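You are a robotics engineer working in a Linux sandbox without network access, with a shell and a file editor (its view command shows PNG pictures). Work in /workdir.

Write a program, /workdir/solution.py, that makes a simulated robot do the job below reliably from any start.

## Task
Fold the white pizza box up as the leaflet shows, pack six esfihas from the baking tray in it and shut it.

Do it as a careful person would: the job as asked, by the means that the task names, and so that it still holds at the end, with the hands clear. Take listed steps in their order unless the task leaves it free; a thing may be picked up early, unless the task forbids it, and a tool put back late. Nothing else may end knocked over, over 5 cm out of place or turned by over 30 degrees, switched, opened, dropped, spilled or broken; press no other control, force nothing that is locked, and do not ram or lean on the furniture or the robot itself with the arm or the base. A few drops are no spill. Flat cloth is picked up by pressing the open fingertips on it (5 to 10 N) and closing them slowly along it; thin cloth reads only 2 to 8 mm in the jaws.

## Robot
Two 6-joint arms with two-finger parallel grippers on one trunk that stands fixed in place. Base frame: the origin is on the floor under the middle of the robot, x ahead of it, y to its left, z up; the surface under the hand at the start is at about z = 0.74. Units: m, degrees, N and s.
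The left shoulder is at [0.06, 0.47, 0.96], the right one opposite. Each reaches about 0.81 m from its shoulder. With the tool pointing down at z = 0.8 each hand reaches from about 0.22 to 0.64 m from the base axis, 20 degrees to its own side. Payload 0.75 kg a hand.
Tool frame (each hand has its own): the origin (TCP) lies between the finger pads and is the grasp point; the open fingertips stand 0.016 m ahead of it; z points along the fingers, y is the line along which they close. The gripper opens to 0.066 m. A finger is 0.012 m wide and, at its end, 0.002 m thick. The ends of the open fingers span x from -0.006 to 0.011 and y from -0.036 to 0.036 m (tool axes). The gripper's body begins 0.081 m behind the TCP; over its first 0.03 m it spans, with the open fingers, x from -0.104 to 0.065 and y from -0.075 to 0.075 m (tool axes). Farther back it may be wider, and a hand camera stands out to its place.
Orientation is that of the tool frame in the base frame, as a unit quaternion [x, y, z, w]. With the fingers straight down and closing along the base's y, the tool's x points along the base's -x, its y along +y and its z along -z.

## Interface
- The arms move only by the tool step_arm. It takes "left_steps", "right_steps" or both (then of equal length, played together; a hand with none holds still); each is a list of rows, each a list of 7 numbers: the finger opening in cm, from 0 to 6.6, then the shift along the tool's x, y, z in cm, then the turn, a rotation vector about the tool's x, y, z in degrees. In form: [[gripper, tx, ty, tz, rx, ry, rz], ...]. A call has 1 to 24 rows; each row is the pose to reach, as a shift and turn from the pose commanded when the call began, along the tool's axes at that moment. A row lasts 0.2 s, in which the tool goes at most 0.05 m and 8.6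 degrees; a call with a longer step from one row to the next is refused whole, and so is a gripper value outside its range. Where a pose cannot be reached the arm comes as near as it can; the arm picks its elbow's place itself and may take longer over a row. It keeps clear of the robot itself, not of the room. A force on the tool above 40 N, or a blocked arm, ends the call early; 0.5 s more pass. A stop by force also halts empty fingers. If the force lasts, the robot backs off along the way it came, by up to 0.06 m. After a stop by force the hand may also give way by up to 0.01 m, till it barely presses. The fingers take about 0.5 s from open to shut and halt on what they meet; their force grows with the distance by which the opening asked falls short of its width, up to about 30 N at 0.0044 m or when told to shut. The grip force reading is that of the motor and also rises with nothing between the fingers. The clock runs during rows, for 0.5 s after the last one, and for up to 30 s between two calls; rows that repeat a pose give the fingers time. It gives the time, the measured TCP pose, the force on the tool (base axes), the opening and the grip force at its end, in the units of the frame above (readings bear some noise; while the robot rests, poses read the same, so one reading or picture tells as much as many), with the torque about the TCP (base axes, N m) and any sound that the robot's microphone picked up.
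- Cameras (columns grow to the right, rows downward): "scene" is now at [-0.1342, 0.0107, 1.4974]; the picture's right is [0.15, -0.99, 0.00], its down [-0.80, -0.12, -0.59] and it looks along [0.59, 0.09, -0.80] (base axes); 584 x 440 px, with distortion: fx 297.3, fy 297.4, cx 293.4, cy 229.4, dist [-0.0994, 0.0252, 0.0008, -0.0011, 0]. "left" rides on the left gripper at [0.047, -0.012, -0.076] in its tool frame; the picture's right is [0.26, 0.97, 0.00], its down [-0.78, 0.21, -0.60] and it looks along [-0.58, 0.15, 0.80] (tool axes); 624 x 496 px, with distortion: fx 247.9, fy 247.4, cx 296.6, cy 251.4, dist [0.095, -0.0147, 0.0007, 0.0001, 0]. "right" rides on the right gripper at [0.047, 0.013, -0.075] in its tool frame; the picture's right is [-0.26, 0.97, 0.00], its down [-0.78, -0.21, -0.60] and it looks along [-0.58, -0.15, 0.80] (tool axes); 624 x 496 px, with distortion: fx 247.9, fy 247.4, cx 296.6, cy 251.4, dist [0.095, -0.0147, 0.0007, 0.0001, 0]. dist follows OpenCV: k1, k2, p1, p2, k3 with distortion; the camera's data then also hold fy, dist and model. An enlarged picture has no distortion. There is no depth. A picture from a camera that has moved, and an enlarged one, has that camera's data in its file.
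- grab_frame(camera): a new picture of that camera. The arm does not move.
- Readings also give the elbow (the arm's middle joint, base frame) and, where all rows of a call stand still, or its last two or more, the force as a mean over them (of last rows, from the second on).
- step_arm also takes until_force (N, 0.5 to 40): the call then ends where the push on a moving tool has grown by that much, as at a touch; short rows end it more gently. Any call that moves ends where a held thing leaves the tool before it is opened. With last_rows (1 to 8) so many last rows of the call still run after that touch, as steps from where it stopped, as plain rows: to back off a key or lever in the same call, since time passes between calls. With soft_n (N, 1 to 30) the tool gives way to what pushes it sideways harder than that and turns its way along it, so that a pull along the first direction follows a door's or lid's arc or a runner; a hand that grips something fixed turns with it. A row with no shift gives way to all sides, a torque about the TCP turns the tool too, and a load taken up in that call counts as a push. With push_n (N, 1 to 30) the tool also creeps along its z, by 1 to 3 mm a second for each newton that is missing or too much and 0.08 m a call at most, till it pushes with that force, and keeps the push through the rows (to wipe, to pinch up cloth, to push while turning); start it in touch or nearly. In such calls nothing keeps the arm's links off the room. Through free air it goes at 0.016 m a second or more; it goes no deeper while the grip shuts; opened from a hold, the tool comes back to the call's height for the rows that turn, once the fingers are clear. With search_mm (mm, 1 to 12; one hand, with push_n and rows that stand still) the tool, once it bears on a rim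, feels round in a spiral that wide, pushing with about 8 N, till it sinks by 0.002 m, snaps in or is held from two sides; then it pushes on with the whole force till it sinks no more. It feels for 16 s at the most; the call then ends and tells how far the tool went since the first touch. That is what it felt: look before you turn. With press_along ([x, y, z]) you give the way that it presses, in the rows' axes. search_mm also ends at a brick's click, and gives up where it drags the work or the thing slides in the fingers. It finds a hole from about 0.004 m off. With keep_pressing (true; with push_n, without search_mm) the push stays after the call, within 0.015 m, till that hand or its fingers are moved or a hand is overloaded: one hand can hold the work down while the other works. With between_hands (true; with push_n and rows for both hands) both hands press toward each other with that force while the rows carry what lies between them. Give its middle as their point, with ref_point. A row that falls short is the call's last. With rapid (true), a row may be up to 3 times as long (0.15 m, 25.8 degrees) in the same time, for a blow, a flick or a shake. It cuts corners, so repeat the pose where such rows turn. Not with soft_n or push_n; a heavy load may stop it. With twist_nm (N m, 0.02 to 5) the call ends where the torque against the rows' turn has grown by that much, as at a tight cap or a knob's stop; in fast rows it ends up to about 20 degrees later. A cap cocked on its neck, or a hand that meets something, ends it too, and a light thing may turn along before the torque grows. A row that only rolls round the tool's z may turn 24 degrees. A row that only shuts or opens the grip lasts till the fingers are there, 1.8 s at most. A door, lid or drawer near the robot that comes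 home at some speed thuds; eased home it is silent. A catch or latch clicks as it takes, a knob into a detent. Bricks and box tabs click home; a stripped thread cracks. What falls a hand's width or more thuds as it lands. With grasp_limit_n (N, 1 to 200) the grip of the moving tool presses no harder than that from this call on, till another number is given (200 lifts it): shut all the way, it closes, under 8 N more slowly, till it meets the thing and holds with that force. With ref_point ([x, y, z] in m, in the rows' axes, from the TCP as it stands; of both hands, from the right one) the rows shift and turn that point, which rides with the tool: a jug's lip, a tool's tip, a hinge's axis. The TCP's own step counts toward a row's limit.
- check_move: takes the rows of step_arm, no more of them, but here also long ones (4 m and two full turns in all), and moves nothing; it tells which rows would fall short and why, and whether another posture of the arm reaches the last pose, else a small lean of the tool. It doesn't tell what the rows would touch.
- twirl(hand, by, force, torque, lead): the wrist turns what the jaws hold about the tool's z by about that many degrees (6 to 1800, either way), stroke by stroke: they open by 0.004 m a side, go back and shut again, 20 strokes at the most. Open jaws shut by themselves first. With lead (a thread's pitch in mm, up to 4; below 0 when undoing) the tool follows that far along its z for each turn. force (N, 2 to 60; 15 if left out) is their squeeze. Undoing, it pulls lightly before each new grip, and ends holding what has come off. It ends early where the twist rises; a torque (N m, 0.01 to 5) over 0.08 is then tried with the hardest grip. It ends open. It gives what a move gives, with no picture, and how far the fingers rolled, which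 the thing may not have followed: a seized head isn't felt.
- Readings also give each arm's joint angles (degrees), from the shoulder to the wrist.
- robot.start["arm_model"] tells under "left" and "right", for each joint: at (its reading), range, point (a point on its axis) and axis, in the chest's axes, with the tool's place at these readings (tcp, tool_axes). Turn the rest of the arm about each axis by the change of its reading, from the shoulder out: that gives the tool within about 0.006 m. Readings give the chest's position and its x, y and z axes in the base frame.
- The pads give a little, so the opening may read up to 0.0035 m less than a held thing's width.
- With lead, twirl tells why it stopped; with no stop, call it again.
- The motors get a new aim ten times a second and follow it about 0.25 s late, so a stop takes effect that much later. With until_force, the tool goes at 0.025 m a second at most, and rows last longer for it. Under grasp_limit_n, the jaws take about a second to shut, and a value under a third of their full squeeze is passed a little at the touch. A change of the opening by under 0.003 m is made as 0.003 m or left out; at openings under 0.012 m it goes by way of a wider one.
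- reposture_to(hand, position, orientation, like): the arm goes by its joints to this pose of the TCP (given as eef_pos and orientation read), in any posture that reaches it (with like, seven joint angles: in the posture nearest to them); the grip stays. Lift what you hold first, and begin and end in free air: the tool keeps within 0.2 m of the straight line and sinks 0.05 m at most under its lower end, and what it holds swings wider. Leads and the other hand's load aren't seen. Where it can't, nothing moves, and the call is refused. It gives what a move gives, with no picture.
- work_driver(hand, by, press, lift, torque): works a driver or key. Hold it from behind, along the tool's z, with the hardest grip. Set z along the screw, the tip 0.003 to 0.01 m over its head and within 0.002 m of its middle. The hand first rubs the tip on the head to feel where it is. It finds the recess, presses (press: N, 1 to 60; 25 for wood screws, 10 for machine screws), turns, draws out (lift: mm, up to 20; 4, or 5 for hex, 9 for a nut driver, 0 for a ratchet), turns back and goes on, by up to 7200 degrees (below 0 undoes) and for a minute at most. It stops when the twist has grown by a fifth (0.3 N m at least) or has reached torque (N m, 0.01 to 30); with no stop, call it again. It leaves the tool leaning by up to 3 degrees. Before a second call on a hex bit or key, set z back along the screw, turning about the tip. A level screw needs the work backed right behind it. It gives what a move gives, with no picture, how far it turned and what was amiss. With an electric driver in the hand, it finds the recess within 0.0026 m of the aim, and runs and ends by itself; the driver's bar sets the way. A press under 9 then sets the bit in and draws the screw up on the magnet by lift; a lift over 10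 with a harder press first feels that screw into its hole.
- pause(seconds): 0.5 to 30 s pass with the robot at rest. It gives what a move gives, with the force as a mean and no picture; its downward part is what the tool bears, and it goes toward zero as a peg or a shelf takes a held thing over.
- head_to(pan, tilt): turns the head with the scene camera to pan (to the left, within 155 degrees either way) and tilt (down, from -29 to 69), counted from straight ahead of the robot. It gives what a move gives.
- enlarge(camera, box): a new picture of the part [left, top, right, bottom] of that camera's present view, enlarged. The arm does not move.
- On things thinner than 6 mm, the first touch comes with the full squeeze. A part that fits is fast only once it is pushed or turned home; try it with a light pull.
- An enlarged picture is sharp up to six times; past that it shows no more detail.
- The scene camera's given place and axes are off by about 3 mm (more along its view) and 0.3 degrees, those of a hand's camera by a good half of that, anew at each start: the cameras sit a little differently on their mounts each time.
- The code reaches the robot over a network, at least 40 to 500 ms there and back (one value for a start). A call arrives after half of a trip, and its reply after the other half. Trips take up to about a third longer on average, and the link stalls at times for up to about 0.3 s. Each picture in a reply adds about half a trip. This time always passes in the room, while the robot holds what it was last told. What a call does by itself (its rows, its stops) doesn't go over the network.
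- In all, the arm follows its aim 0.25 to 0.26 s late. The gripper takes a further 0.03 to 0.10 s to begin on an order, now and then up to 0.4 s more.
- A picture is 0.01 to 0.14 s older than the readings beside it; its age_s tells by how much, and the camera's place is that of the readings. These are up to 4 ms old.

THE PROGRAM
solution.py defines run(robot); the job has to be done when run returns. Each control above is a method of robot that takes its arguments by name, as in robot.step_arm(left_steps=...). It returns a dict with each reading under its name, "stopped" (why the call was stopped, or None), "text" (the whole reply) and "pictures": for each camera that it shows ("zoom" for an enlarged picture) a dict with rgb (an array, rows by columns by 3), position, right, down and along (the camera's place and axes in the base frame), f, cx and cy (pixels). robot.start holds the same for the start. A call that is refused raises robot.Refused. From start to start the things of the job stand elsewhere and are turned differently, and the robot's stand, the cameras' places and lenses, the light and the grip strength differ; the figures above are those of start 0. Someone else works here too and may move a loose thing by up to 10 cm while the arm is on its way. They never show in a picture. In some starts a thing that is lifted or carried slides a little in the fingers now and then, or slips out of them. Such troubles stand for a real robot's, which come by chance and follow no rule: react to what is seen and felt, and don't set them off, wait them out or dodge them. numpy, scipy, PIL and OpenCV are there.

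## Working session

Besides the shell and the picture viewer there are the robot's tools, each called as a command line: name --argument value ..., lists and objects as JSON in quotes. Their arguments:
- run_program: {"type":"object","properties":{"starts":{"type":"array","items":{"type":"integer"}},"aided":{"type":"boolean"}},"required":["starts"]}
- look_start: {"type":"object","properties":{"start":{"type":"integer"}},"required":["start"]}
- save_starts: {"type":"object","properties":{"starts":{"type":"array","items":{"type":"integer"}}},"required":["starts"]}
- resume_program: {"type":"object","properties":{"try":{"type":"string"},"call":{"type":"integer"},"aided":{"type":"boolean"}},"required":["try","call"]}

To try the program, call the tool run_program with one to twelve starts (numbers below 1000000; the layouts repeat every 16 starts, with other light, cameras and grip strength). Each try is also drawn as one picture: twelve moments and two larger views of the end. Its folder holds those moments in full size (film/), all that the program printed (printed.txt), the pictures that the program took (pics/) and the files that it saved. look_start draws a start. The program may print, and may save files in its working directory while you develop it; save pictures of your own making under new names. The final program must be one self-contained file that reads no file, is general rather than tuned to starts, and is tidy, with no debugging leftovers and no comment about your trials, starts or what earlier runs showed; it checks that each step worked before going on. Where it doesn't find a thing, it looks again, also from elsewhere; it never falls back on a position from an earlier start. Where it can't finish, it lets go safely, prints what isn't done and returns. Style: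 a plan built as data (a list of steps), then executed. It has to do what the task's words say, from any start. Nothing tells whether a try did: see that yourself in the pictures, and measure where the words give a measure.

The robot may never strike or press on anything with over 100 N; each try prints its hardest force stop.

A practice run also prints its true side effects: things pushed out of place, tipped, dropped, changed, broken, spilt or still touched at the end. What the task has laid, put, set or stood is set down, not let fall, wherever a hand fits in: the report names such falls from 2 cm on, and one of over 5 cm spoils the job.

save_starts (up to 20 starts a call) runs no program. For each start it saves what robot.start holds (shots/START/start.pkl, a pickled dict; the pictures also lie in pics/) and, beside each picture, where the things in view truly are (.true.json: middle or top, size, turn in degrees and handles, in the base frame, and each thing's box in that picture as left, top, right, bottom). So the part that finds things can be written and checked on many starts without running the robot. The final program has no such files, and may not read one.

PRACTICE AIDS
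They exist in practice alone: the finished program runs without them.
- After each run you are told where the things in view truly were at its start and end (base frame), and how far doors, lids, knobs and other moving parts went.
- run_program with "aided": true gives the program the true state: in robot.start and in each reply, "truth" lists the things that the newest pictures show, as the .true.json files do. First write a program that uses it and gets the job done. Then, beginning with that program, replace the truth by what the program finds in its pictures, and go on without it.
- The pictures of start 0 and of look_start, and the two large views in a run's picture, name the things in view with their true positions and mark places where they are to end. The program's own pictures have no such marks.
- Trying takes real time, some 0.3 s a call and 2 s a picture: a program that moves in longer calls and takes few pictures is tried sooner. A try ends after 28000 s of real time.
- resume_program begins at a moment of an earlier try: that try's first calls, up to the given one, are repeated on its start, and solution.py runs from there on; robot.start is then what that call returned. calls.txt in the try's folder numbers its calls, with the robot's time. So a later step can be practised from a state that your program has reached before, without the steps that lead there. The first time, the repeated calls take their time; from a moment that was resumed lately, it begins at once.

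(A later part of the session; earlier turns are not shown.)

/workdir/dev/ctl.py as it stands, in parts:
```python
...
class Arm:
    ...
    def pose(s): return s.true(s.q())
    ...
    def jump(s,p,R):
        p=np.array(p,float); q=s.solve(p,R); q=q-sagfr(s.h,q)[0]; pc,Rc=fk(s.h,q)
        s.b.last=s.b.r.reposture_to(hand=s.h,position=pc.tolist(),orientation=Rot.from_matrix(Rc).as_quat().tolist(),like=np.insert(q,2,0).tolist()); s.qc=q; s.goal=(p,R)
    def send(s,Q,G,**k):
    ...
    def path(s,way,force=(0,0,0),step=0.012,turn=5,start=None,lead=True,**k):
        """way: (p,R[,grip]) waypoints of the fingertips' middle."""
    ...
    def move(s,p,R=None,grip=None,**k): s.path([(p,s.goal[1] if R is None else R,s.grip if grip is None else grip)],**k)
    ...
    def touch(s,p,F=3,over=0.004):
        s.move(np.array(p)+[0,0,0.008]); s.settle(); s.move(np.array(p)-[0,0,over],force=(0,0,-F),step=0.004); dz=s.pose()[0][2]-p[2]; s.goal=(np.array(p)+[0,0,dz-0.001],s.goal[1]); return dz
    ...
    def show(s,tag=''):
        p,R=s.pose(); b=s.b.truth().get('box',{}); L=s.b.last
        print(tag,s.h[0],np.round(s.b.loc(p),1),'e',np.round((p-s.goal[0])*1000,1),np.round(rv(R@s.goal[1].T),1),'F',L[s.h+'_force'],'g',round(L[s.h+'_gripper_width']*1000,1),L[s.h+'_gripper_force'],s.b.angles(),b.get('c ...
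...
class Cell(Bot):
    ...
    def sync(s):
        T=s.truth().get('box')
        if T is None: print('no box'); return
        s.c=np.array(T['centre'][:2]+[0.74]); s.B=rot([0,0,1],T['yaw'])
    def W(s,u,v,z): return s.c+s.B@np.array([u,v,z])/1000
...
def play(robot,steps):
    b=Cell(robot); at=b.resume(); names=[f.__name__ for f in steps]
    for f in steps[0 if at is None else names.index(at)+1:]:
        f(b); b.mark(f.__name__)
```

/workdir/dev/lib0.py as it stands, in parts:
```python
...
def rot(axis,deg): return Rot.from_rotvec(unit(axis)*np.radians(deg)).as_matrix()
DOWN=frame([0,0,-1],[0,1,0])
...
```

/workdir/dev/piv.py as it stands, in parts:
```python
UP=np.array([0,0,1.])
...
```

```bash
cd /workdir/dev; cat lib0.py kin.py ctl.py piv.py e11.py mk.sh last.sh
```

```text
import numpy as np, json, pickle, time
from scipy.spatial.transform import Rotation as Rot
def unit(v): v=np.asarray(v,float); return v/np.linalg.norm(v)
def frame(z,y):
    z=unit(z); y=np.asarray(y,float); y=unit(y-z*(y@z)); return np.column_stack([np.cross(y,z),y,z])
def rot(axis,deg): return Rot.from_rotvec(unit(axis)*np.radians(deg)).as_matrix()
DOWN=frame([0,0,-1],[0,1,0])
class Bot:
    def __init__(s,robot):
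        s.r=robot; s.last=robot.start; s.cmd={h:s.pose(h) for h in('left','right')}; s.grip={h:robot.start[h+'_gripper_width']*100 for h in s.cmd}; s.log=[]
    def pose(s,h): return np.array(s.last[h+'_eef_pos']),Rot.from_quat(s.last[h+'_orientation']).as_matrix()
    def goto(s,h,p,R,**k):
        s.last=s.r.reposture_to(hand=h,position=list(map(float,p)),orientation=list(map(float,Rot.from_matrix(R).as_quat())),**k); s.cmd[h]=(np.array(p,float),R)
    def path(s,h,way,grip=None,step=0.02,turn=6,hold=1,**k):
        if grip is not None: s.grip[h]=grip
        P=[];p0,R0=s.cmd[h]
        for p,R in way:
            p=np.array(p,float); w=Rot.from_matrix(R0.T@R).as_rotvec(); n=int(max(1,np.ceil(np.linalg.norm(p-p0)/step),np.ceil(np.degrees(np.linalg.norm(w))/turn)))
            P+=[(p0+(p-p0)*i/n,R0@Rot.from_rotvec(w*i/n).as_matrix()) for i in range(1,n+1)]; p0,R0=p,R
        P+=[P[-1]]*hold
        for i in range(0,len(P),24):
            p0,R0=s.cmd[h]
            rows=[[float(np.clip(s.grip[h],0,6.6))]+list(map(float,R0.T@(p-p0)*100))+list(map(float,np.degrees(Rot.from_matrix(R0.T@R).as_rotvec()))) for p,R in P[i:i+24]]
            s.last=s.r.step_arm(**{h+'_steps':rows},**k); s.cmd[h]=P[i:i+24][-1]
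            if s.last['stopped']: print('STOP',s.last['stopped']); s.cmd[h]=s.pose(h); break
        return s.last
    def move(s,h,p,R=None,**k): return s.path(h,[(p,s.cmd[h][1] if R is None else R)],**k)
    def scene(s):
        s.sc=s.r.grab_frame(camera='scene')['pictures']['scene']; return s.sc
    def zoom(s,X,w=50):
        p=s.sc; d=np.array(X)-p['position']; c=np.array([d@p['right'],d@p['down']])/(d@p['along'])*p['f']+[p['cx'],p['cy']]
        return s.r.enlarge(camera='scene',box=[int(max(0,c[0]-w)),int(max(0,c[1]-w*.75)),int(min(584,c[0]+w)),int(min(440,c[1]+w*.75))])['pictures']['zoom']
    def truth(s): return {t['name'].replace('white pizza box ','').replace('white pizza ',''):t for t in s.last.get('truth',[])}
    def angles(s): return {k:t['now'] for k,t in s.truth().items() if 'now' in t and abs(t['now'])>0.4}
    def show(s,h,tag=''):
        p,R=s.pose(h); pc,Rc=s.cmd[h]; b=s.truth().get('box',{})
        print(tag,h,np.round(p*1000,1),'d',np.round((p-pc)*1000,1),np.round(np.degrees(Rot.from_matrix(R@Rc.T).as_rotvec()),1),'F',s.last[h+'_force'],'g',s.last[h+'_gripper_width'],s.angles(),b.get('centre'),b.get('yaw'),b.get('tilt'),s.last.get('sound',''))
SHOULDER={'left':np.array([0.06,0.47,0.96]),'right':np.array([0.06,-0.47,0.96])}
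LIM=np.array([[-175,175],[-104,70],[2,178],[-175,175],[-105,126],[-175,175]],float)
SG={'left':np.array([-1,1,1,-1,1,-1.]),'right':np.ones(6)}
def Ry(a): c,s=np.cos(a),np.sin(a); return np.array([[c,0,s],[0,1,0],[-s,0,c]])
def Rz(a): c,s=np.cos(a),np.sin(a); return np.array([[c,-s,0],[s,c,0],[0,0,1]])
def fk(h,q,full=False):
    a=np.radians(np.asarray(q,float))*SG[h]; S=SHOULDER[h]
    R0=Rz(a[0]); R1=R0@Ry(a[1]); E=S+R1@[0.05955,0,0.3]; R2=R1@Ry(a[2]); W=E+R2@[0,0,0.3]; R3=R2@Rz(a[3]); R4=R3@Ry(a[4]); R=R4@Rz(a[5]); p=W+R@[0,0,0.1997]
    if full: return p,R,np.array([S,S,E,W,W,W]),np.array([R0[:,2],R1[:,1],R2[:,1],R3[:,2],R4[:,1],R[:,2]])*SG[h][:,None]
    return p,R
def ik(h,p,R,flip=False):
    w=p-R[:,2]*0.1997-SHOULDER[h]; a0=np.arctan2(w[1],w[0]); r=np.hypot(w[0],w[1]); d=np.hypot(r,w[2]); L=np.hypot(0.05955,0.3); off=np.arctan2(0.05955,0.3)
    if d>L+0.3: return None
    t=np.arctan2(r,w[2]); up=t-np.arccos((L*L+d*d-0.09)/(2*L*d)); fore=t+np.arccos((0.09+d*d-L*L)/(0.6*d))
    M=(Rz(a0)@Ry(fore)).T@R; s=-1 if flip else 1
    a4=s*np.arccos(np.clip(M[2,2],-1,1)); a3=np.arctan2(s*M[1,2],s*M[0,2]); a5=np.arctan2(s*M[2,1],-s*M[2,0])
    return np.degrees([a0,up-off,fore-up+off,a3,a4,a5])*SG[h]
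def jq(r,h): return np.delete(np.array(r[h+'_joint angles']),2)
np.set_printoptions(suppress=True,linewidth=200)
TIP=np.array([0.003,0,0.0135])
KP=np.array([43,230,220,70,35,10.])
def lever(h,q):
    p,R,O,A=fk(h,q,True); E=O[2];W=O[3];S=O[0]
    pts=[(S+(E-S)*0.65,0.8,1),((E+W)/2,0.95,2),(W+R[:,2]*0.09,0.75,5)]
    return np.array([sum(m*9.81*np.cross(c-O[j],[0,0,-1])@A[j] for c,m,k in pts if j<=k) for j in range(6)])
def sagfr(h,q):
    g=lever(h,q)
    return g*[0,.155,.145,.5,.8,0],np.array([.33,.1,.43,.12,.13,.3])+np.abs(g)*[0,.08,0,0,.07,0]
def rv(R): return np.degrees(Rot.from_matrix(R).as_rotvec())
class Arm:
    def __init__(s,bot,h,err):
        s.b=bot; s.h=h; s.err=np.array(err,float); s.qc=s.q(); s.grip=bot.last[h+'_gripper_width']; s.dir=np.zeros(6); s.bias=np.zeros(6); s.goal=s.pose()
    def q(s):
        r=s.b.last; q0=jq(r,s.h); q=ik(s.h,np.array(r[s.h+'_eef_pos']),Rot.from_quat(r[s.h+'_orientation']).as_matrix(),q0[4]<0)
        return q if q is not None and np.abs(q-q0).max()<0.5 else q0
    def true(s,q):
        p,R=fk(s.h,q+s.err[:6]); return p+R@(s.err[6:9]/1000+TIP)+s.err[9:12]/1000,R
    def pose(s): return s.true(s.q())
    def solve(s,p,R):
        q=ik(s.h,p-R@(s.err[6:9]/1000+TIP)-s.err[9:12]/1000,R)
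        if q is None: raise ValueError('reach %s'%p)
        q=q-s.err[:6]
        if (q<LIM[:,0]+2).any() or (q>LIM[:,1]-2).any() or q[2]<18: raise ValueError('limit %s %s'%(p,q))
        return q
    def jump(s,p,R):
        p=np.array(p,float); q=s.solve(p,R); q=q-sagfr(s.h,q)[0]; pc,Rc=fk(s.h,q)
        s.b.last=s.b.r.reposture_to(hand=s.h,position=pc.tolist(),orientation=Rot.from_matrix(Rc).as_quat().tolist(),like=np.insert(q,2,0).tolist()); s.qc=q; s.goal=(p,R)
    def send(s,Q,G,**k):
        rows=[];q0=s.qc;g0=s.grip
        for q,g in zip(Q,G):
            (p0,R0),(p1,R1)=fk(s.h,q0),fk(s.h,q); m=3 if k.get('rapid') else 1; n=int(max(1,np.ceil(np.linalg.norm(p1-p0)/0.047/m),np.ceil(np.linalg.norm(rv(R0.T@R1))/8.2/m)))
            rows+=[(q0+(q-q0)*i/n,g0+(g-g0)*i/n) for i in range(1,n+1)]; q0,g0=q,g
        for i in range(0,len(rows),24):
            p0,R0=fk(s.h,s.qc); out=[]
            for q,g in rows[i:i+24]:
                p,R=fk(s.h,q); out.append([float(np.clip(g*100,0,6.6))]+(R0.T@(p-p0)*100).tolist()+rv(R0.T@R).tolist())
            s.b.last=s.b.r.step_arm(**{s.h+'_steps':out},**k); s.qc,s.grip=q,g
            s.b.log.append((s.h,s.qc,s.q(),s.b.last[s.h+'_force'],s.b.last[s.h+'_moment']))
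            ex=[l for l in s.b.last['text'].split('\n') if not l.startswith(('clock','left_','right_','chest','head','stops so far','left joints allow','right joints allow'))]
            if ex: print(ex)
            if s.b.last['stopped']: print('STOP',s.b.last['stopped']); s.qc=s.q()-sagfr(s.h,s.q())[0]; break
    def path(s,way,force=(0,0,0),step=0.012,turn=5,start=None,lead=True,**k):
        """way: (p,R[,grip]) waypoints of the fingertips' middle."""
        p0,R0=start or s.goal; g0=s.grip; D=[];G=[]
        for w in way:
            p,R=np.array(w[0],float),w[1]; g=w[2] if len(w)>2 else g0; r=rv(R0.T@R); n=int(max(1,np.ceil(np.linalg.norm(p-p0)/step),np.ceil(np.linalg.norm(r)/turn)))
            for i in range(1,n+1): D.append(s.solve(p0+(p-p0)*i/n,R0@Rot.from_rotvec(np.radians(r)*i/n).as_matrix())); G.append(g0+(g-g0)*i/n)
            p0,R0,g0=p,R,g
        s.goal=(p0,R0); Q=[]; prev=s.q(); first=lead
        for q in D:
            sag,f=sagfr(s.h,q); p,R,O,A=fk(s.h,q,True); push=np.degrees(np.cross(p+R@TIP-O,force)*A).sum(1)/KP
            d=np.clip((q-prev)/0.08,-1,1); s.dir=np.clip(s.dir+2*d,-1,1)
            if first: Q.append(prev-sag+0.8*f*s.dir+push); G.insert(0,s.grip); first=False
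            Q.append(q-sag+f*s.dir+push); prev=q
        s.send(Q,G,**k)
    def move(s,p,R=None,grip=None,**k): s.path([(p,s.goal[1] if R is None else R,s.grip if grip is None else grip)],**k)
    def settle(s,tol=0.001,n=3):
        for i in range(n):
            p,R=s.pose()
            if np.linalg.norm(p-s.goal[0])<tol: break
            q=s.solve(*s.goal); e=q-s.q(); sag,f=sagfr(s.h,q); d=np.sign(e)*(np.abs(e)>0.05)
            qc=np.where(d==0,s.qc,np.where(d*s.dir>0.9,s.qc+e,q-sag+f*d)); s.dir=np.where(d==0,s.dir,d); s.send([qc],[s.grip])
    def touch(s,p,F=3,over=0.004):
        s.move(np.array(p)+[0,0,0.008]); s.settle(); s.move(np.array(p)-[0,0,over],force=(0,0,-F),step=0.004); dz=s.pose()[0][2]-p[2]; s.goal=(np.array(p)+[0,0,dz-0.001],s.goal[1]); return dz
    def check(s,p,R):
        p0,R0=fk(s.h,s.qc); p,R=fk(s.h,s.solve(np.array(p,float),R))
        return s.b.r.check_move(**{s.h+'_steps':[[s.grip*100]+(R0.T@(p-p0)*100).tolist()+rv(R0.T@R).tolist()]})['text']
    def fingers(s,g): s.send([s.qc],[g])
    def show(s,tag=''):
        p,R=s.pose(); b=s.b.truth().get('box',{}); L=s.b.last
        print(tag,s.h[0],np.round(s.b.loc(p),1),'e',np.round((p-s.goal[0])*1000,1),np.round(rv(R@s.goal[1].T),1),'F',L[s.h+'_force'],'g',round(L[s.h+'_gripper_width']*1000,1),L[s.h+'_gripper_force'],s.b.angles(),b.get('centre'),b.get('yaw'),b.get('tilt') or '')
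def aim(az,tilt,roll=0): return rot([0,0,1],az)@rot([0,1,0],-tilt)@rot([0,0,1],roll)@DOWN
ERR6={'left':[0.6,0.5,0.1,-2.3,1.,4.4,-2.,-1.5,0.1,4.7,-1.9,-1.1],'right':[0.5,0.2,0.,-1.5,1.5,-2.1,-4.,0.3,0.8,7.,3.4,-1.4]}
ERR6['left'][6:9]=[-0.4,-0.4,-0.7]; ERR6['right'][6:9]=[-0.2,1.1,1.0]
class Cell(Bot):
    def __init__(s,robot,state=None):
        Bot.__init__(s,robot); s.L=Arm(s,'left',ERR6['left']); s.R=Arm(s,'right',ERR6['right']); s.sync(); s.sc=None
    def sync(s):
        T=s.truth().get('box')
        if T is None: print('no box'); return
        s.c=np.array(T['centre'][:2]+[0.74]); s.B=rot([0,0,1],T['yaw'])
    def W(s,u,v,z): return s.c+s.B@np.array([u,v,z])/1000
    def loc(s,p): return s.B.T@(p-s.c)*1000
    def look(s,u,v,z,w=40):
        if s.sc is None: s.scene()
        return s.zoom(s.W(u,v,z),w)
    def cam(s,h): return s.r.grab_frame(camera=h)['pictures'][h]
    def done(s): pickle.dump(s.log,open('log.pkl','wb'))
    def mark(s,name):
        if s.last['clock']<5 or s.last.get('mock'): return
        st={h:{k:v for k,v in a.__dict__.items() if k!='b'} for h,a in(('L',s.L),('R',s.R))}; st.update(name=name,c=s.c,B=s.B)
        pickle.dump(st,open('/workdir/state/%.2f_%.4f.pkl'%(s.last['clock'],s.last['left_eef_pos'][0]),'wb')); print('MARK',name,'clock',s.last['clock'])
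    def resume(s):
        if s.last['clock']==0: return None
        import glob; f=min(glob.glob('/workdir/state/*.pkl'),key=lambda f:np.abs(np.array(f[15:-4].split('_'),float)-[s.last['clock'],s.last['left_eef_pos'][0]])@[1,300]); st=pickle.load(open(f,'rb')); s.L.__dict__.update(st['L']); s.R.__dict__.update(st['R']); s.c=st['c']; s.B=st['B']; return st['name']
def play(robot,steps):
    b=Cell(robot); at=b.resume(); names=[f.__name__ for f in steps]
    for f in steps[0 if at is None else names.index(at)+1:]:
        f(b); b.mark(f.__name__)
UP=np.array([0,0,1.])
def swing(p,R,O,axis,deg): Q=rot(axis,deg); return O+Q@(p-O),Q@R
def pivot(b,L,E,n,Lf,f,sq,leans,yaw,turn=4,**k):
    b.sync(); n3=b.B@np.array([n[0],n[1],0.]); ax=np.cross([0,0,1],n3); R0=b.B@rot([0,0,1],yaw)@DOWN; sg=np.sign(R0[:,1]@n3)
    def atB(P,lean,g): R=rot(ax,lean)@R0; return P+sg*R[:,1]*g/2,R,g
    def atA(P,lean,g,gc): R=rot(ax,lean)@R0; return P-sg*R[:,1]*g/2,R,gc
    P=b.W(E[0],E[1],0); p,R,g=atB(P-n3*0.007,-7,0.066)
    if np.linalg.norm(L.goal[0]-p)>0.08: L.jump(p+[0,0,0.06],R)
    L.move(p+[0,0,0.02],R,0.066); dz=L.touch(p,1); P[2]+=dz-0.001
    L.path([atB(P+n3*0.003,-7,0.066)],force=(0,0,-2),step=0.004)
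    p,R=L.pose(); Pb=p-sg*R[:,1]*0.033; Pb[2]=P[2]
    L.path([atB(Pb,-2,0.066)],force=(0,0,-f))
    L.send([L.qc],[0.054],grasp_limit_n=sq); L.show('shut')
    w=b.last[L.h+'_gripper_width']; a=w+0.001-Lf; p,R=L.pose(); Pa=p+sg*R[:,1]*w/2; Pa[2]=P[2]+0.003
    for lean in leans:
        l=np.radians(lean); s=a*np.cos(l)+np.sqrt(Lf**2-(a*np.sin(l))**2)
        L.path([atA(Pa,lean,s-0.001,0.052)],force=(0,0,-f),turn=turn,**k); L.show('lean %d'%lean)
    L.send([L.qc],[0.066],grasp_limit_n=200); L.move(L.goal[0]+[0,0,0.02]-n3*0.004); L.move(L.goal[0]+[0,0,0.04],R0); L.show('up')
def drag(b,x,y,yaw,at=(0,50),tyaw=0):
    L=b.L; b.sync(); P=b.W(at[0],at[1],3); R=b.B@rot(UP,tyaw)@DOWN
    L.jump(P+[0,0,0.08],R); L.move(P+[0,0,0.02],grip=0.066); L.touch(P,2); B=rot(UP,yaw); z=L.goal[0][2]
    L.move(np.array([x,y,z])+B@[at[0]/1000,at[1]/1000,0],B@rot(UP,tyaw)@DOWN,force=(0,0,-8),step=0.02); L.move(L.goal[0]+[0,0,0.06]); b.sync(); L.show('dragged')
def place(b):
    b.R.jump(np.array([0.3,-0.4,0.95]),DOWN); drag(b,0.34,0.40,0)
def ear1(b):
    pivot(b,b.L,(125,152.8),(0,-1),0.0498,16,4,(24,42),0)
def ear2(b):
    L=b.L; b.sync(); o=b.B[:,1]; ax=b.B[:,0]; H=b.W(122,103,1.5)
    def tool(t): return rot(ax,-t)@b.B@DOWN
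    def atB(t,g,r,z): R=tool(t); return H+o*r/1000+UP*(z-1.5)/1000-R[:,1]*g/2,R,g
    def on(th,r,g): R=tool(90-th); return H-R[:,2]*r/1000,R,g
    L.path([atB(42,.028,70,45),atB(42,.028,64,8)]); L.settle(); L.path([atB(42,.028,50,2),atB(42,.028,26,2)],step=0.006); L.show('under')
    L.path([on(48,20,.006)]); L.show('pinch')
    L.path([on(70,14,.008),on(90,8,.008)],force=(0,0,-3)); L.show('stand'); b.cam('left')
def side1(b):
    L=b.L; b.sync(); ax=b.B[:,1]; H=b.W(101.5,0,1.5)
    L.fingers(0); L.show('grip'); p,R=L.goal
    for d in(20,40,58):
        L.path([swing(p,R,H,ax,-d+10),swing(p,R,H,ax,-d)],force=(0,0,-6)); L.show('turn %d'%d)
    b.cam('left')
    L.path([swing(p,R,H,ax,-40),swing(p,R,H,ax,-25)],force=(0,0,-2)); L.fingers(0.05); L.move(L.goal[0]-L.goal[1][:,2]*0.07); L.show('off')
def run(robot): play(robot,[place,ear1,ear2,side1])
#!/bin/bash
cd /workdir/dev; cat lib0.py kin.py ctl.py piv.py $1 > ../solution.py; python mock.py ${2:-6}
#!/bin/bash
# usage: last.sh [n pics]  -> montage of last run's pictures in /tmp/a.png
d=$(ls -d /workdir/runs/* | tail -1)
python3 - $d "$@" <<'P'
import sys,glob
from PIL import Image,ImageDraw
d=sys.argv[1]; f=[x for x in sorted(glob.glob(d+'/pics/*.png')) if '/000_' not in x and 'scene' not in x]
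a=sys.argv[2:]
if a and ':' in a[0]: f=eval('f[%s]'%a[0])
elif a: f=[x for x in f if any(x.split('/')[-1].startswith(k.zfill(3)+'_') for k in a)]
n=len(f); c=1 if n==1 else 2 if n in(2,4) else 3 if n<=9 else 4; w=520 if c==3 else 600 if c<3 else 420; h=int(w*0.78)
W=Image.new('RGB',(w*c,h*((n+c-1)//c)))
for i,x in enumerate(f):
    im=Image.open(x).convert('RGB').resize((w,h),Image.LANCZOS).point(lambda v:255*(v/255)**0.8); ImageDraw.Draw(im).text((4,4),x.split('/')[-1][:-4],fill=(255,255,0)); W.paste(im,((i%c)*w,(i//c)*h))
W.save('/tmp/a.png')
P
```

```bash
cd /workdir; ls runs/024_start6 runs/024_start6/*/ | head -60; cat runs/024_start6/printed.txt | tail -30; ls start0/pics; cat dev/fit0.py dev/cal0.py dev/mock.py dev/util.py
```

```text
runs/024_start6:
calls.txt
film
film.png
pics
printed.txt
solution.py

runs/024_start6/film/:
00_0s.png
01_6s.png
02_13s.png
03_18s.png
04_24s.png
05_29s.png
06_40s.png
07_48s.png
08_53s.png
09_59s.png
10_64s.png
11_64s.png

runs/024_start6/pics/:
000_left.json
000_left.png
000_right.json
000_right.png
000_scene.json
000_scene.png
036_left.json
036_left.png
up l [126.3 119.2  79.3] e [0.8 1.1 0.1] [0.4 0.1 0.2] F [7.1, 0.6, -2.3] g 66.0 0.1 {'right back ear': 22.0} [0.4, 0.349, 0.742] 23.0 
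MARK ear1 clock 44.1
under l [121.4 120.3  11.2] e [-1.3  1.3 -0.2] [-0.   0.2 -0.1] F [4.3, 2.4, -5.6] g 28.1 0.2 {'right back ear': 24.8} [0.4, 0.346, 0.742] 23.0 
pinch l [120.8 117.2  16. ] e [-1.4  0.3 -0.4] [ 0.   0.1 -0.1] F [4.3, 3.2, -5.9] g 6.6 0.1 {'right back ear': 37.2} [0.4, 0.341, 0.743] 22.0 
stand l [123.8  97.9   9.9] e [ 3.6 -4.   0.4] [-0.1 -0.4 -0.4] F [0.7, -0.6, 3.8] g 7.9 0.6 {'right back ear': 77.3} [0.403, 0.341, 0.742] 22.0 
MARK ear2 clock 58.5
grip l [121.4 109.    9.8] e [ 2.7 -3.9  0.3] [ 0.  -0.1 -0.3] F [-1.8, -0.7, 4.3] g 2.0 20.8 {'right back ear': 89.7} [0.402, 0.345, 0.742] 23.0 
turn 20 l [114.4 114.7  13.4] e [-2.4  0.2 -2.1] [-0.1  0.5  0.7] F [6.2, 1.0, -0.7] g 2.0 21.8 {'right back ear': 89.5, 'right side': 8.9} [0.399, 0.347, 0.741] 24.0 
turn 40 l [104.7 116.1  13.1] e [-6.6 -0.1 -6.7] [-0.7  1.4  0.6] F [2.8, 0.4, 3.5] g 2.3 21.2 {'right back ear': 89.1, 'right side': 10.8} [0.393, 0.345, 0.741] 25.0 
Traceback (most recent call last):
  File "solution.py", line 198, in run
    def run(robot): play(robot,[place,ear1,ear2,side1])
                    ~~~~^^^^^^^^^^^^^^^^^^^^^^^^^^^^^^^
  File "solution.py", line 156, in play
    f(b); b.mark(f.__name__)
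    ~^^^
  File "solution.py", line 195, in side1
    L.path([swing(p,R,H,ax,-d+10),swing(p,R,H,ax,-d)],force=(0,0,-6)); L.show('turn %d'%d)
    ~~~~~~^^^^^^^^^^^^^^^^^^^^^^^^^^^^^^^^^^^^^^^^^^^^^^^^^^^^^^^^^^^
  File "solution.py", line 104, in path
    for i in range(1,n+1): D.append(s.solve(p0+(p-p0)*i/n,R0@Rot.from_rotvec(np.radians(r)*i/n).as_matrix())); G.append(g0+(g-g0)*i/n)
                                    ~~~~~~~^^^^^^^^^^^^^^^^^^^^^^^^^^^^^^^^^^^^^^^^^^^^^^^^^^^^^^^^^^^^^^^^^
  File "solution.py", line 80, in solve
    if (q<LIM[:,0]+2).any() or (q>LIM[:,1]-2).any() or q[2]<18: raise ValueError('limit %s %s'%(p,q))
                                                                ^^^^^^^^^^^^^^^^^^^^^^^^^^^^^^^^^^^^^
ValueError: limit [0.45752871 0.48561167 0.76176672] [  11.60542759   33.02481664  143.17241752 -142.2926765    54.36988705  174.41248249]
000_left.json
000_left.png
000_right.json
000_right.png
000_scene.json
000_scene.png
from util import *
exec(open('lib0.py').read()); exec(open('kin.py').read())
from scipy.ndimage import map_coordinates,gaussian_filter
half=[(0,-195.5),(39,-195.5),(40,-198.5),(71,-198.5),(72,-195.5),(95.5,-195.5),(98.5,-149.3),(101.3,-149.3),(101.3,-110),(103.5,-110),(103.5,-157.7),(131.5,-157.7),(141.5,-137),(141.5,-103),(143.3,-103),(143.3,103),(141.5,103),(141.5,133),(131.5,152.8),(103.5,152.8),(103.5,104),(100.5,104),(100.5,150),(97.5,150),(97.5,155.5),(104,157.5),(113,166),(123,178),(131.5,192.5),(131.5,330),(97.5,344),(97.5,350.5),(92.5,350.5),(80.5,385),(0,385)]
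slot=[(37.5,-100.7),(37.5,-96),(73,-96),(73,-100.7),(37.5,-100.7)]
def samples():
    P=[];N=[]
    for poly in (half,slot):
      for a,b in zip(poly[:-1],poly[1:]):
        a=np.array(a);b=np.array(b);L=np.linalg.norm(b-a)
        if L<8: continue
        t=(b-a)/L;n=np.array([t[1],-t[0]])
        for s in np.linspace(2,L-2,max(2,int(L/4))):
            for m in (1,-1): P.append([*((a+t*s)*[m,1]),0]);N.append([*(n*[m,1]),0])
    return np.array(P)/1000,np.array(N)
P,N=samples()
def moved(p,x):
    R=Rot.from_rotvec(x[3:]).as_matrix(); q=dict(p); q['position']=p['position']+x[:3]
    for k in('right','down','along'): q[k]=R@p[k]
    return q
def fit(p,c,yaw,draw=None,x0=None):
    Rb=rot([0,0,1],yaw); X=P@Rb.T+[c[0],c[1],0.743]; Nw=N@Rb.T
    rgb=p['rgb'].astype(float); g=gaussian_filter(rgb[...,2],0.8); H,W=g.shape; wl=np.percentile(g,85)
    sat=gaussian_filter(rgb[...,0]-rgb[...,2],1)/(gaussian_filter(rgb[...,0],1)+5)
    x=np.zeros(6) if x0 is None else x0.copy()
    for rng in (30,30,20,12,8,5,3,2,2):
        cam=moved(p,x); ok=(X-cam['position'])@cam['along']>0.03
        q=proj(cam,X); t=proj(cam,X+np.cross([0,0,1],Nw)*1e-3)-q; n=np.stack([t[:,1],-t[:,0]],1); n/=np.linalg.norm(n,axis=1)[:,None]; n*=np.sign(((proj(cam,X+Nw*1e-3)-q)*n).sum(1))[:,None]
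        ok&=(q[:,0]>3)&(q[:,0]<W-4)&(q[:,1]>3)&(q[:,1]<H-4)
        d=(X-cam['position']); ok&=np.linalg.norm(d,axis=1)<2.2*(d@cam['along'])
        s=np.arange(-rng-1,rng+1.01,0.25); Q=q[:,None]+n[:,None]*s[None,:,None]
        I=map_coordinates(g,[Q[...,1],Q[...,0]],order=1,mode='nearest'); G=(I[:,:-4]-I[:,4:])/wl; j=G.argmax(1); off=s[j+2]; i=np.arange(len(j))
        e=q+n*off[:,None]; o=e+n*4; so=map_coordinates(sat,[o[:,1],o[:,0]],order=1,mode='nearest'); o2=e+n*10; go=map_coordinates(g,[o2[:,1],o2[:,0]],order=1,mode='nearest')/wl
        ok&=(G[i,j]>0.1)&((so>0.25)|(go>0.6))&(j>0)&(j<G.shape[1]-1)
        for it in range(4):
            f=lambda x:((proj(moved(p,x),X)-e)*n).sum(1)[ok]
            r=f(x); J=np.stack([(f(x+1e-5*k)-r)/1e-5 for k in np.eye(6)],1); w=1/(1+(r/(0.2*rng+0.1))**2)**2
            L=np.diag(1/np.array([.01]*3+[.06]*3)**2)*(rng/2)**2
            x-=np.linalg.solve(J.T@(J*w[:,None])+L,J.T@(w*r)+L@x)
    if draw:
        im=p['rgb'].copy()
        for a,k in zip(proj(moved(p,x),X),ok):
            if abs(a).max()<1e4: cv2.circle(im,tuple(int(round(v)) for v in a),1,(0,255,0) if k else (255,0,0),-1)
        Image.fromarray(im).save(draw)
    return x,(np.abs(r)<1).sum(),ok.sum(),np.median(np.abs(r))
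if __name__=='__main__':
    rec,T,am=pickle.load(open('../runs/004_start6/rec.pkl','rb')); np.set_printoptions(precision=1,suppress=True,linewidth=200)
    for i,(h,r,p,cmd) in enumerate(rec):
        q=jq(r,h); pf,Rf=fk(h,q); pr=np.array(r[h+'_eef_pos']); Rr=Rot.from_quat(r[h+'_orientation']).as_matrix()
        x,a,b,m=fit(p,[0.4127,0.1422],1.1,f'/tmp/f{i}.png'); R=Rot.from_rotvec(x[3:]).as_matrix(); pt=p['position']+x[:3]+R@(pr-p['position'])
        print(h,q,'fk',(pf-pr)*1000,'| dp',(pt-pr)*1000,'dw',np.degrees(x[3:]),a,b,round(m,2),'| qc-q',ik(h,*cmd)-q if ik(h,*cmd) is not None else None)
exec(open('fit0.py').read().split("if __name__")[0])
from scipy.optimize import least_squares
rec,T,am=pickle.load(open('../runs/004_start6/rec.pkl','rb')); np.set_printoptions(precision=1,suppress=True,linewidth=200)
for hand in('left','right'):
    D=[]
    for i,(h,r,p,cmd) in enumerate(rec):
        if h!=hand: continue
        q=jq(r,h); pr=np.array(r[h+'_eef_pos']); Rr=Rot.from_quat(r[h+'_orientation']).as_matrix(); q=ik(h,pr,Rr)
        x,a,b,m=fit(p,[0.4127,0.1422],1.1); R=Rot.from_rotvec(x[3:]).as_matrix(); pt=p['position']+x[:3]+R@(pr-p['position'])
        D.append((q,pt,R@Rr))
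    for name,mask in (('joints',[1]*6+[0]*9),('joints+tool',[1]*9+[0]*6),('j+tool+base',[1]*12+[0]*3),('j+tool+base+toolrot',[1]*15)):
        def res(x,pr=True):
            x=x*mask;o=[]
            for q,pt,Rt in D:
                p,R=fk(hand,q+x[:6]); p=p+R@x[6:9]/1000+x[9:12]/1000; R=R@Rot.from_rotvec(np.radians(x[12:15])).as_matrix()
                o+=[(p-pt)*1000,np.degrees(Rot.from_matrix(R@Rt.T).as_rotvec())*4]
            return np.concatenate(o+([x*0.1] if pr else []))
        s=least_squares(res,np.zeros(15)); r=res(s.x,False).reshape(-1,6)
        print(hand,name,s.x,'rms',np.sqrt((r**2).mean(0)))
"""dry run: python mock.py START [clock-state-file]; arms follow commands exactly"""
import sys,pickle,json,numpy as np,runpy,io,contextlib,os
from scipy.spatial.transform import Rotation as Rot
G=runpy.run_path('/workdir/solution.py'); ik,fk=G['ik'],G['fk']
class Robot:
    Refused=ValueError
    def __init__(s,n):
        s.start=pickle.load(open('/workdir/shots/%d/start.pkl'%n,'rb')); 
        import glob
        T=[]
        for f in glob.glob('/workdir/shots/%d/**/*scene*.true.json'%n,recursive=True): T=json.load(open(f))
        s.start['truth']=T if isinstance(T,list) else T.get('things',T); s.start['stopped']=None; s.start['text']='clock'; s.start['mock']=1; s.s=dict(s.start); s.n=0
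    def set(s,h,p,R,g=None):
        q=ik(h,p,R); q=q+G['sagfr'](h,q)[0] if q is not None else None
        if q is None: raise RuntimeError('unreachable %s %s'%(h,p))
        s.cmd=getattr(s,'cmd',{}); s.cmd[h]=(p,R); p,R=fk(h,q)
        s.s=dict(s.s); s.s[h+'_eef_pos']=p.tolist(); s.s[h+'_orientation']=Rot.from_matrix(R).as_quat().tolist(); s.s[h+'_joint angles']=np.insert(q,2,0).tolist(); s.s['clock']+=0.0137
        if g is not None: s.s[h+'_gripper_width']=g
    def reposture_to(s,hand,position,orientation,like=None): s.n+=1; s.set(hand,np.array(position),Rot.from_quat(orientation).as_matrix()); return s.s
    def step_arm(s,**k):
        s.n+=1
        for h in('left','right'):
            if h+'_steps' in k:
                r=np.array(k[h+'_steps'][-1]); p,R=getattr(s,'cmd',{}).get(h) or (np.array(s.s[h+'_eef_pos']),Rot.from_quat(s.s[h+'_orientation']).as_matrix())
                s.set(h,p+R@r[1:4]/100,R@Rot.from_rotvec(np.radians(r[4:])).as_matrix(),r[0]/100)
        return s.s
    def grab_frame(s,camera): return s.start
    def enlarge(s,camera,box): return {'pictures':{'zoom':None}}
    def pause(s,seconds): return s.s
    def head_to(s,pan,tilt): return s.s
r=Robot(int(sys.argv[1])); os.chdir('/tmp'); out=io.StringIO()
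try:
    with contextlib.redirect_stdout(out): G['run'](r)
    print('mock ok, calls',r.n)
except Exception as e:
    import traceback; print('\n'.join(l[:120] for l in out.getvalue().split('\n')[-4:])); print(''.join(traceback.format_exc().split('\n  File')[-5:])[-900:])
import json,numpy as np,cv2
from PIL import Image
def load(path):
    p=json.load(open(path.replace('.png','.json')))
    p={k:(np.array(v,float) if isinstance(v,list) else v) for k,v in p.items()}
    p['rgb']=np.array(Image.open(path).convert('RGB'))
    return p
def proj(p,X):
    d=np.asarray(X,float)-p['position']
    z=d@p['along'];x=d@p['right']/z;y=d@p['down']/z
    if 'dist' in p:
        k1,k2,p1,p2,k3=p['dist'];r=x*x+y*y;s=1+k1*r+k2*r*r+k3*r**3
        x,y=x*s+2*p1*x*y+p2*(r+2*x*x),y*s+p1*(r+2*y*y)+2*p2*x*y
    return np.stack([x*p['f']+p['cx'],y*p.get('fy',p['f'])+p['cy']],-1)
def rect(p,c,yaw,us,vs,z):
    a=np.radians(yaw);U,V=np.meshgrid(us,vs,indexing='ij')
    X=np.stack([c[0]+U*np.cos(a)-V*np.sin(a),c[1]+U*np.sin(a)+V*np.cos(a),0*U+z],-1)
    q=proj(p,X).astype(np.float32)
    return cv2.remap(p['rgb'],q[...,0],q[...,1],cv2.INTER_CUBIC)
```

View /workdir/start0/pics/000_scene.png

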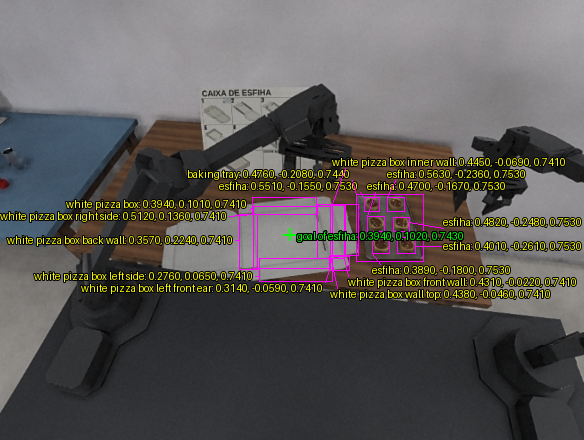

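View /workdir/runs/024_start6/film.png

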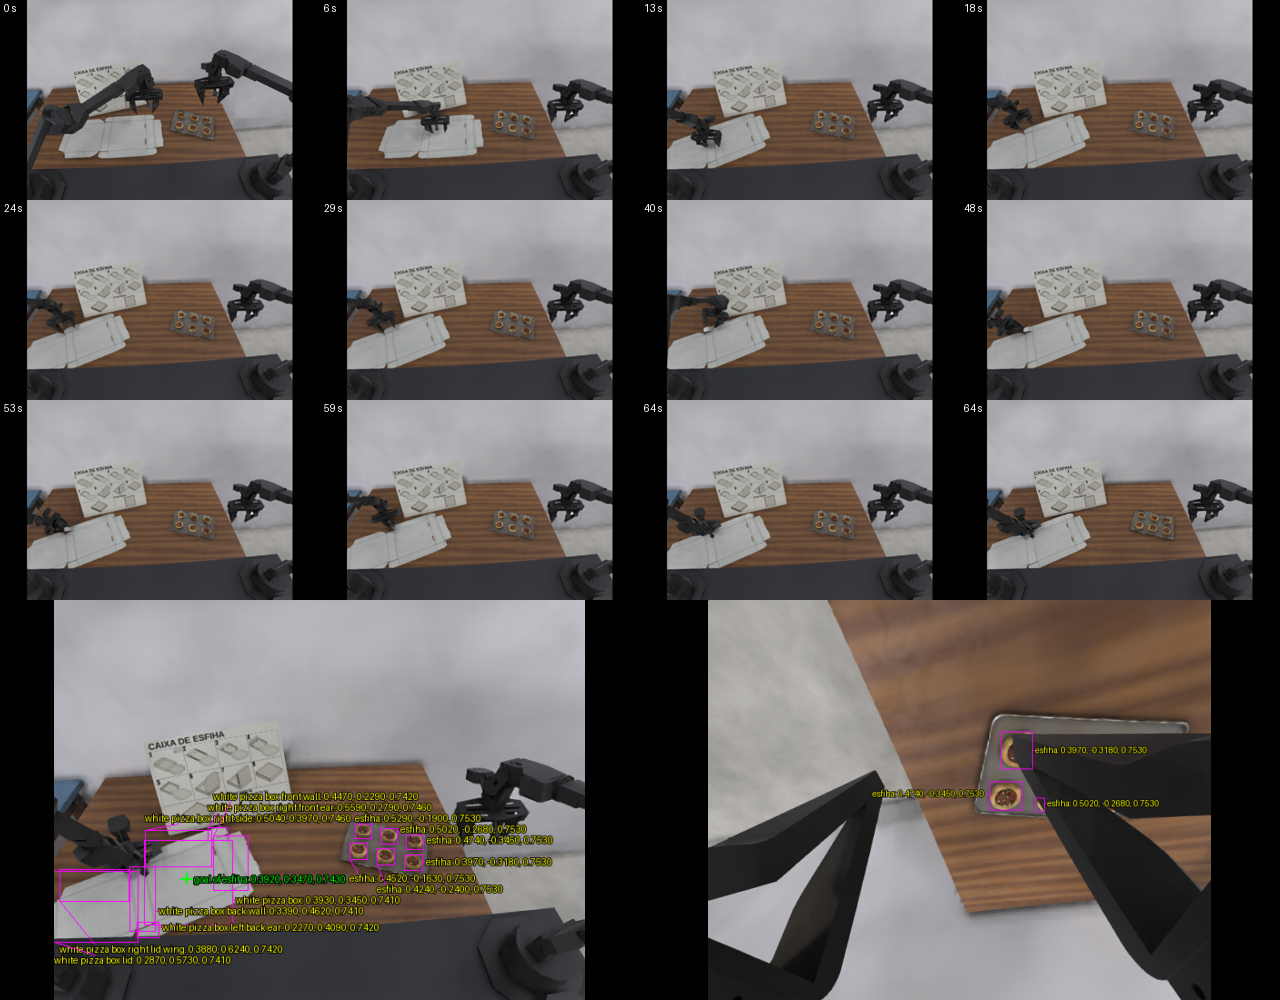

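```bash
cd /workdir; cat runs/024_start6/printed.txt | head -12; cat runs/024_start6/calls.txt | cut -c1-160 | head -50
```

```text
dragged l [-13.7 116.1  61.4] e [1.  0.5 0.2] [0.1 0.1 0.5] F [-0.3, 0.1, -4.0] g 66.0 0.1 {} [0.399, 0.349, 0.742] 23.0 
MARK place clock 14.5
shut l [125.  123.5  -0.4] e [ 1.7 -2.4  1.2] [-0.2  0.1  0.4] F [-2.8, -0.5, 19.1] g 60.1 4.7 {} [0.399, 0.349, 0.742] 23.0 
lean 24 l [125.9 118.3  12.2] e [ 1.5 -1.6 -0.1] [-0.2 -0.6 -0. ] F [-7.6, 0.5, 22.8] g 57.8 3.9 {'right back ear': 31.6} [0.399, 0.349, 0.742] 23.0 
lean 42 l [126.4 111.8  18.7] e [ 2.2 -2.  -0.6] [-0.7 -0.7 -0.3] F [-9.5, 0.5, 25.0] g 55.1 2.6 {'right back ear': 52.0} [0.399, 0.349, 0.742] 23.0 
up l [126.3 119.2  79.3] e [0.8 1.1 0.1] [0.4 0.1 0.2] F [7.1, 0.6, -2.3] g 66.0 0.1 {'right back ear': 22.0} [0.4, 0.349, 0.742] 23.0 
MARK ear1 clock 44.1
under l [121.4 120.3  11.2] e [-1.3  1.3 -0.2] [-0.   0.2 -0.1] F [4.3, 2.4, -5.6] g 28.1 0.2 {'right back ear': 24.8} [0.4, 0.346, 0.742] 23.0 
pinch l [120.8 117.2  16. ] e [-1.4  0.3 -0.4] [ 0.   0.1 -0.1] F [4.3, 3.2, -5.9] g 6.6 0.1 {'right back ear': 37.2} [0.4, 0.341, 0.743] 22.0 
stand l [123.8  97.9   9.9] e [ 3.6 -4.   0.4] [-0.1 -0.4 -0.4] F [0.7, -0.6, 3.8] g 7.9 0.6 {'right back ear': 77.3} [0.403, 0.341, 0.742] 22.0 
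MARK ear2 clock 58.5
grip l [121.4 109.    9.8] e [ 2.7 -3.9  0.3] [ 0.  -0.1 -0.3] F [-1.8, -0.7, 4.3] g 2.0 20.8 {'right back ear': 89.7} [0.402, 0.345, 0.742] 23.0 
1 1.6 s reposture_to
2 3.8 s reposture_to
3 5.7 s step_arm
4 7.1 s step_arm
5 8.8 s step_arm
6 12.5 s step_arm
7 14.5 s step_arm
8 15.9 s reposture_to
9 17.6 s step_arm
10 19.0 s step_arm
11 20.8 s step_arm
12 22.3 s step_arm
13 23.6 s step_arm
14 29.4 s step_arm
15 32.3 s step_arm
16 34.2 s step_arm
17 40.0 s step_arm
18 41.3 s step_arm
19 44.1 s step_arm
20 47.6 s step_arm
21 48.7 s step_arm
22 49.6 s step_arm
23 50.5 s step_arm
24 53.2 s step_arm
25 54.9 s step_arm
26 58.5 s step_arm
27 58.8 s grab_frame
28 59.8 s step_arm
29 61.8 s step_arm
30 63.8 s step_arm
```

```bash
cd /workdir/dev; cat > e12.py <<'E'
def piv2(b,E,n,Lf,f,lat,sq,leans,yaw,z0=0,turn=3):
    L=b.L; b.sync(); n3=b.B@np.array([n[0],n[1],0.]); ax=np.cross([0,0,1],n3); R0=b.B@rot([0,0,1],yaw)@DOWN; sg=np.sign(R0[:,1]@n3)
    def atB(P,lean,g): R=rot(ax,lean)@R0; return P+sg*R[:,1]*g/2,R,g
    def atA(P,lean,g,gc): R=rot(ax,lean)@R0; return P-sg*R[:,1]*g/2,R,gc
    P=b.W(E[0],E[1],0); p,R,g=atB(P-n3*0.007,-7,0.066)
    if np.linalg.norm(L.goal[0]-p)>0.12: L.jump(p+[0,0,0.06],R)
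    L.move(p+[0,0,0.02],R,0.066); dz=L.touch(p,1); P[2]+=dz-0.001
    L.path([atB(P+n3*0.003,-7,0.066)],force=(0,0,-2),step=0.004)
    p,R=L.pose(); Pb=p-sg*R[:,1]*0.033; Pb[2]=P[2]
    L.path([atB(Pb,-3,0.066)],force=(0,0,-f)); L.show('press')
    F=n3*lat-UP*f
    L.path([atB(Pb,-3,0.054)[:2]+(0.054,)],force=F,grasp_limit_n=sq) if 0 else L.send([L.qc],[0.054],grasp_limit_n=sq); L.show('shut')
    w=b.last[L.h+'_gripper_width']; a=w+0.001-Lf; p,R=L.pose(); Pa=p+sg*R[:,1]*w/2; Pa[2]=P[2]+0.003
    for lean in leans:
        l=np.radians(lean); s=a*np.cos(l)+np.sqrt(Lf**2-(a*np.sin(l))**2)
        L.path([atA(Pa,lean,s-0.001,w-0.008)],force=F,turn=turn); L.show('lean %d'%lean)
        if b.last['left_gripper_force']<1.5: break
    L.path([L.goal],force=(0,0,-2)); L.send([L.qc],[0.066],grasp_limit_n=200); L.move(L.goal[0]+[0,0,0.02]-n3*0.004); L.move(L.goal[0]+[0,0,0.03],R0); L.show('up')
def t0(b): b.R.jump(np.array([0.3,-0.4,0.95]),DOWN)
def t1(b): piv2(b,(143.3,70),(-1,0),0.0418,24,0,14,(0,3,6,10,15,22,30),-90)
def t2(b): piv2(b,(143.3,70),(-1,0),0.0418,24,6,19,(0,3,6,10,15,22,30),-90)
def run(robot): play(robot,[t0,t1,t2])
E
./mk.sh e12.py
```

```text
mock ok, calls 30
```

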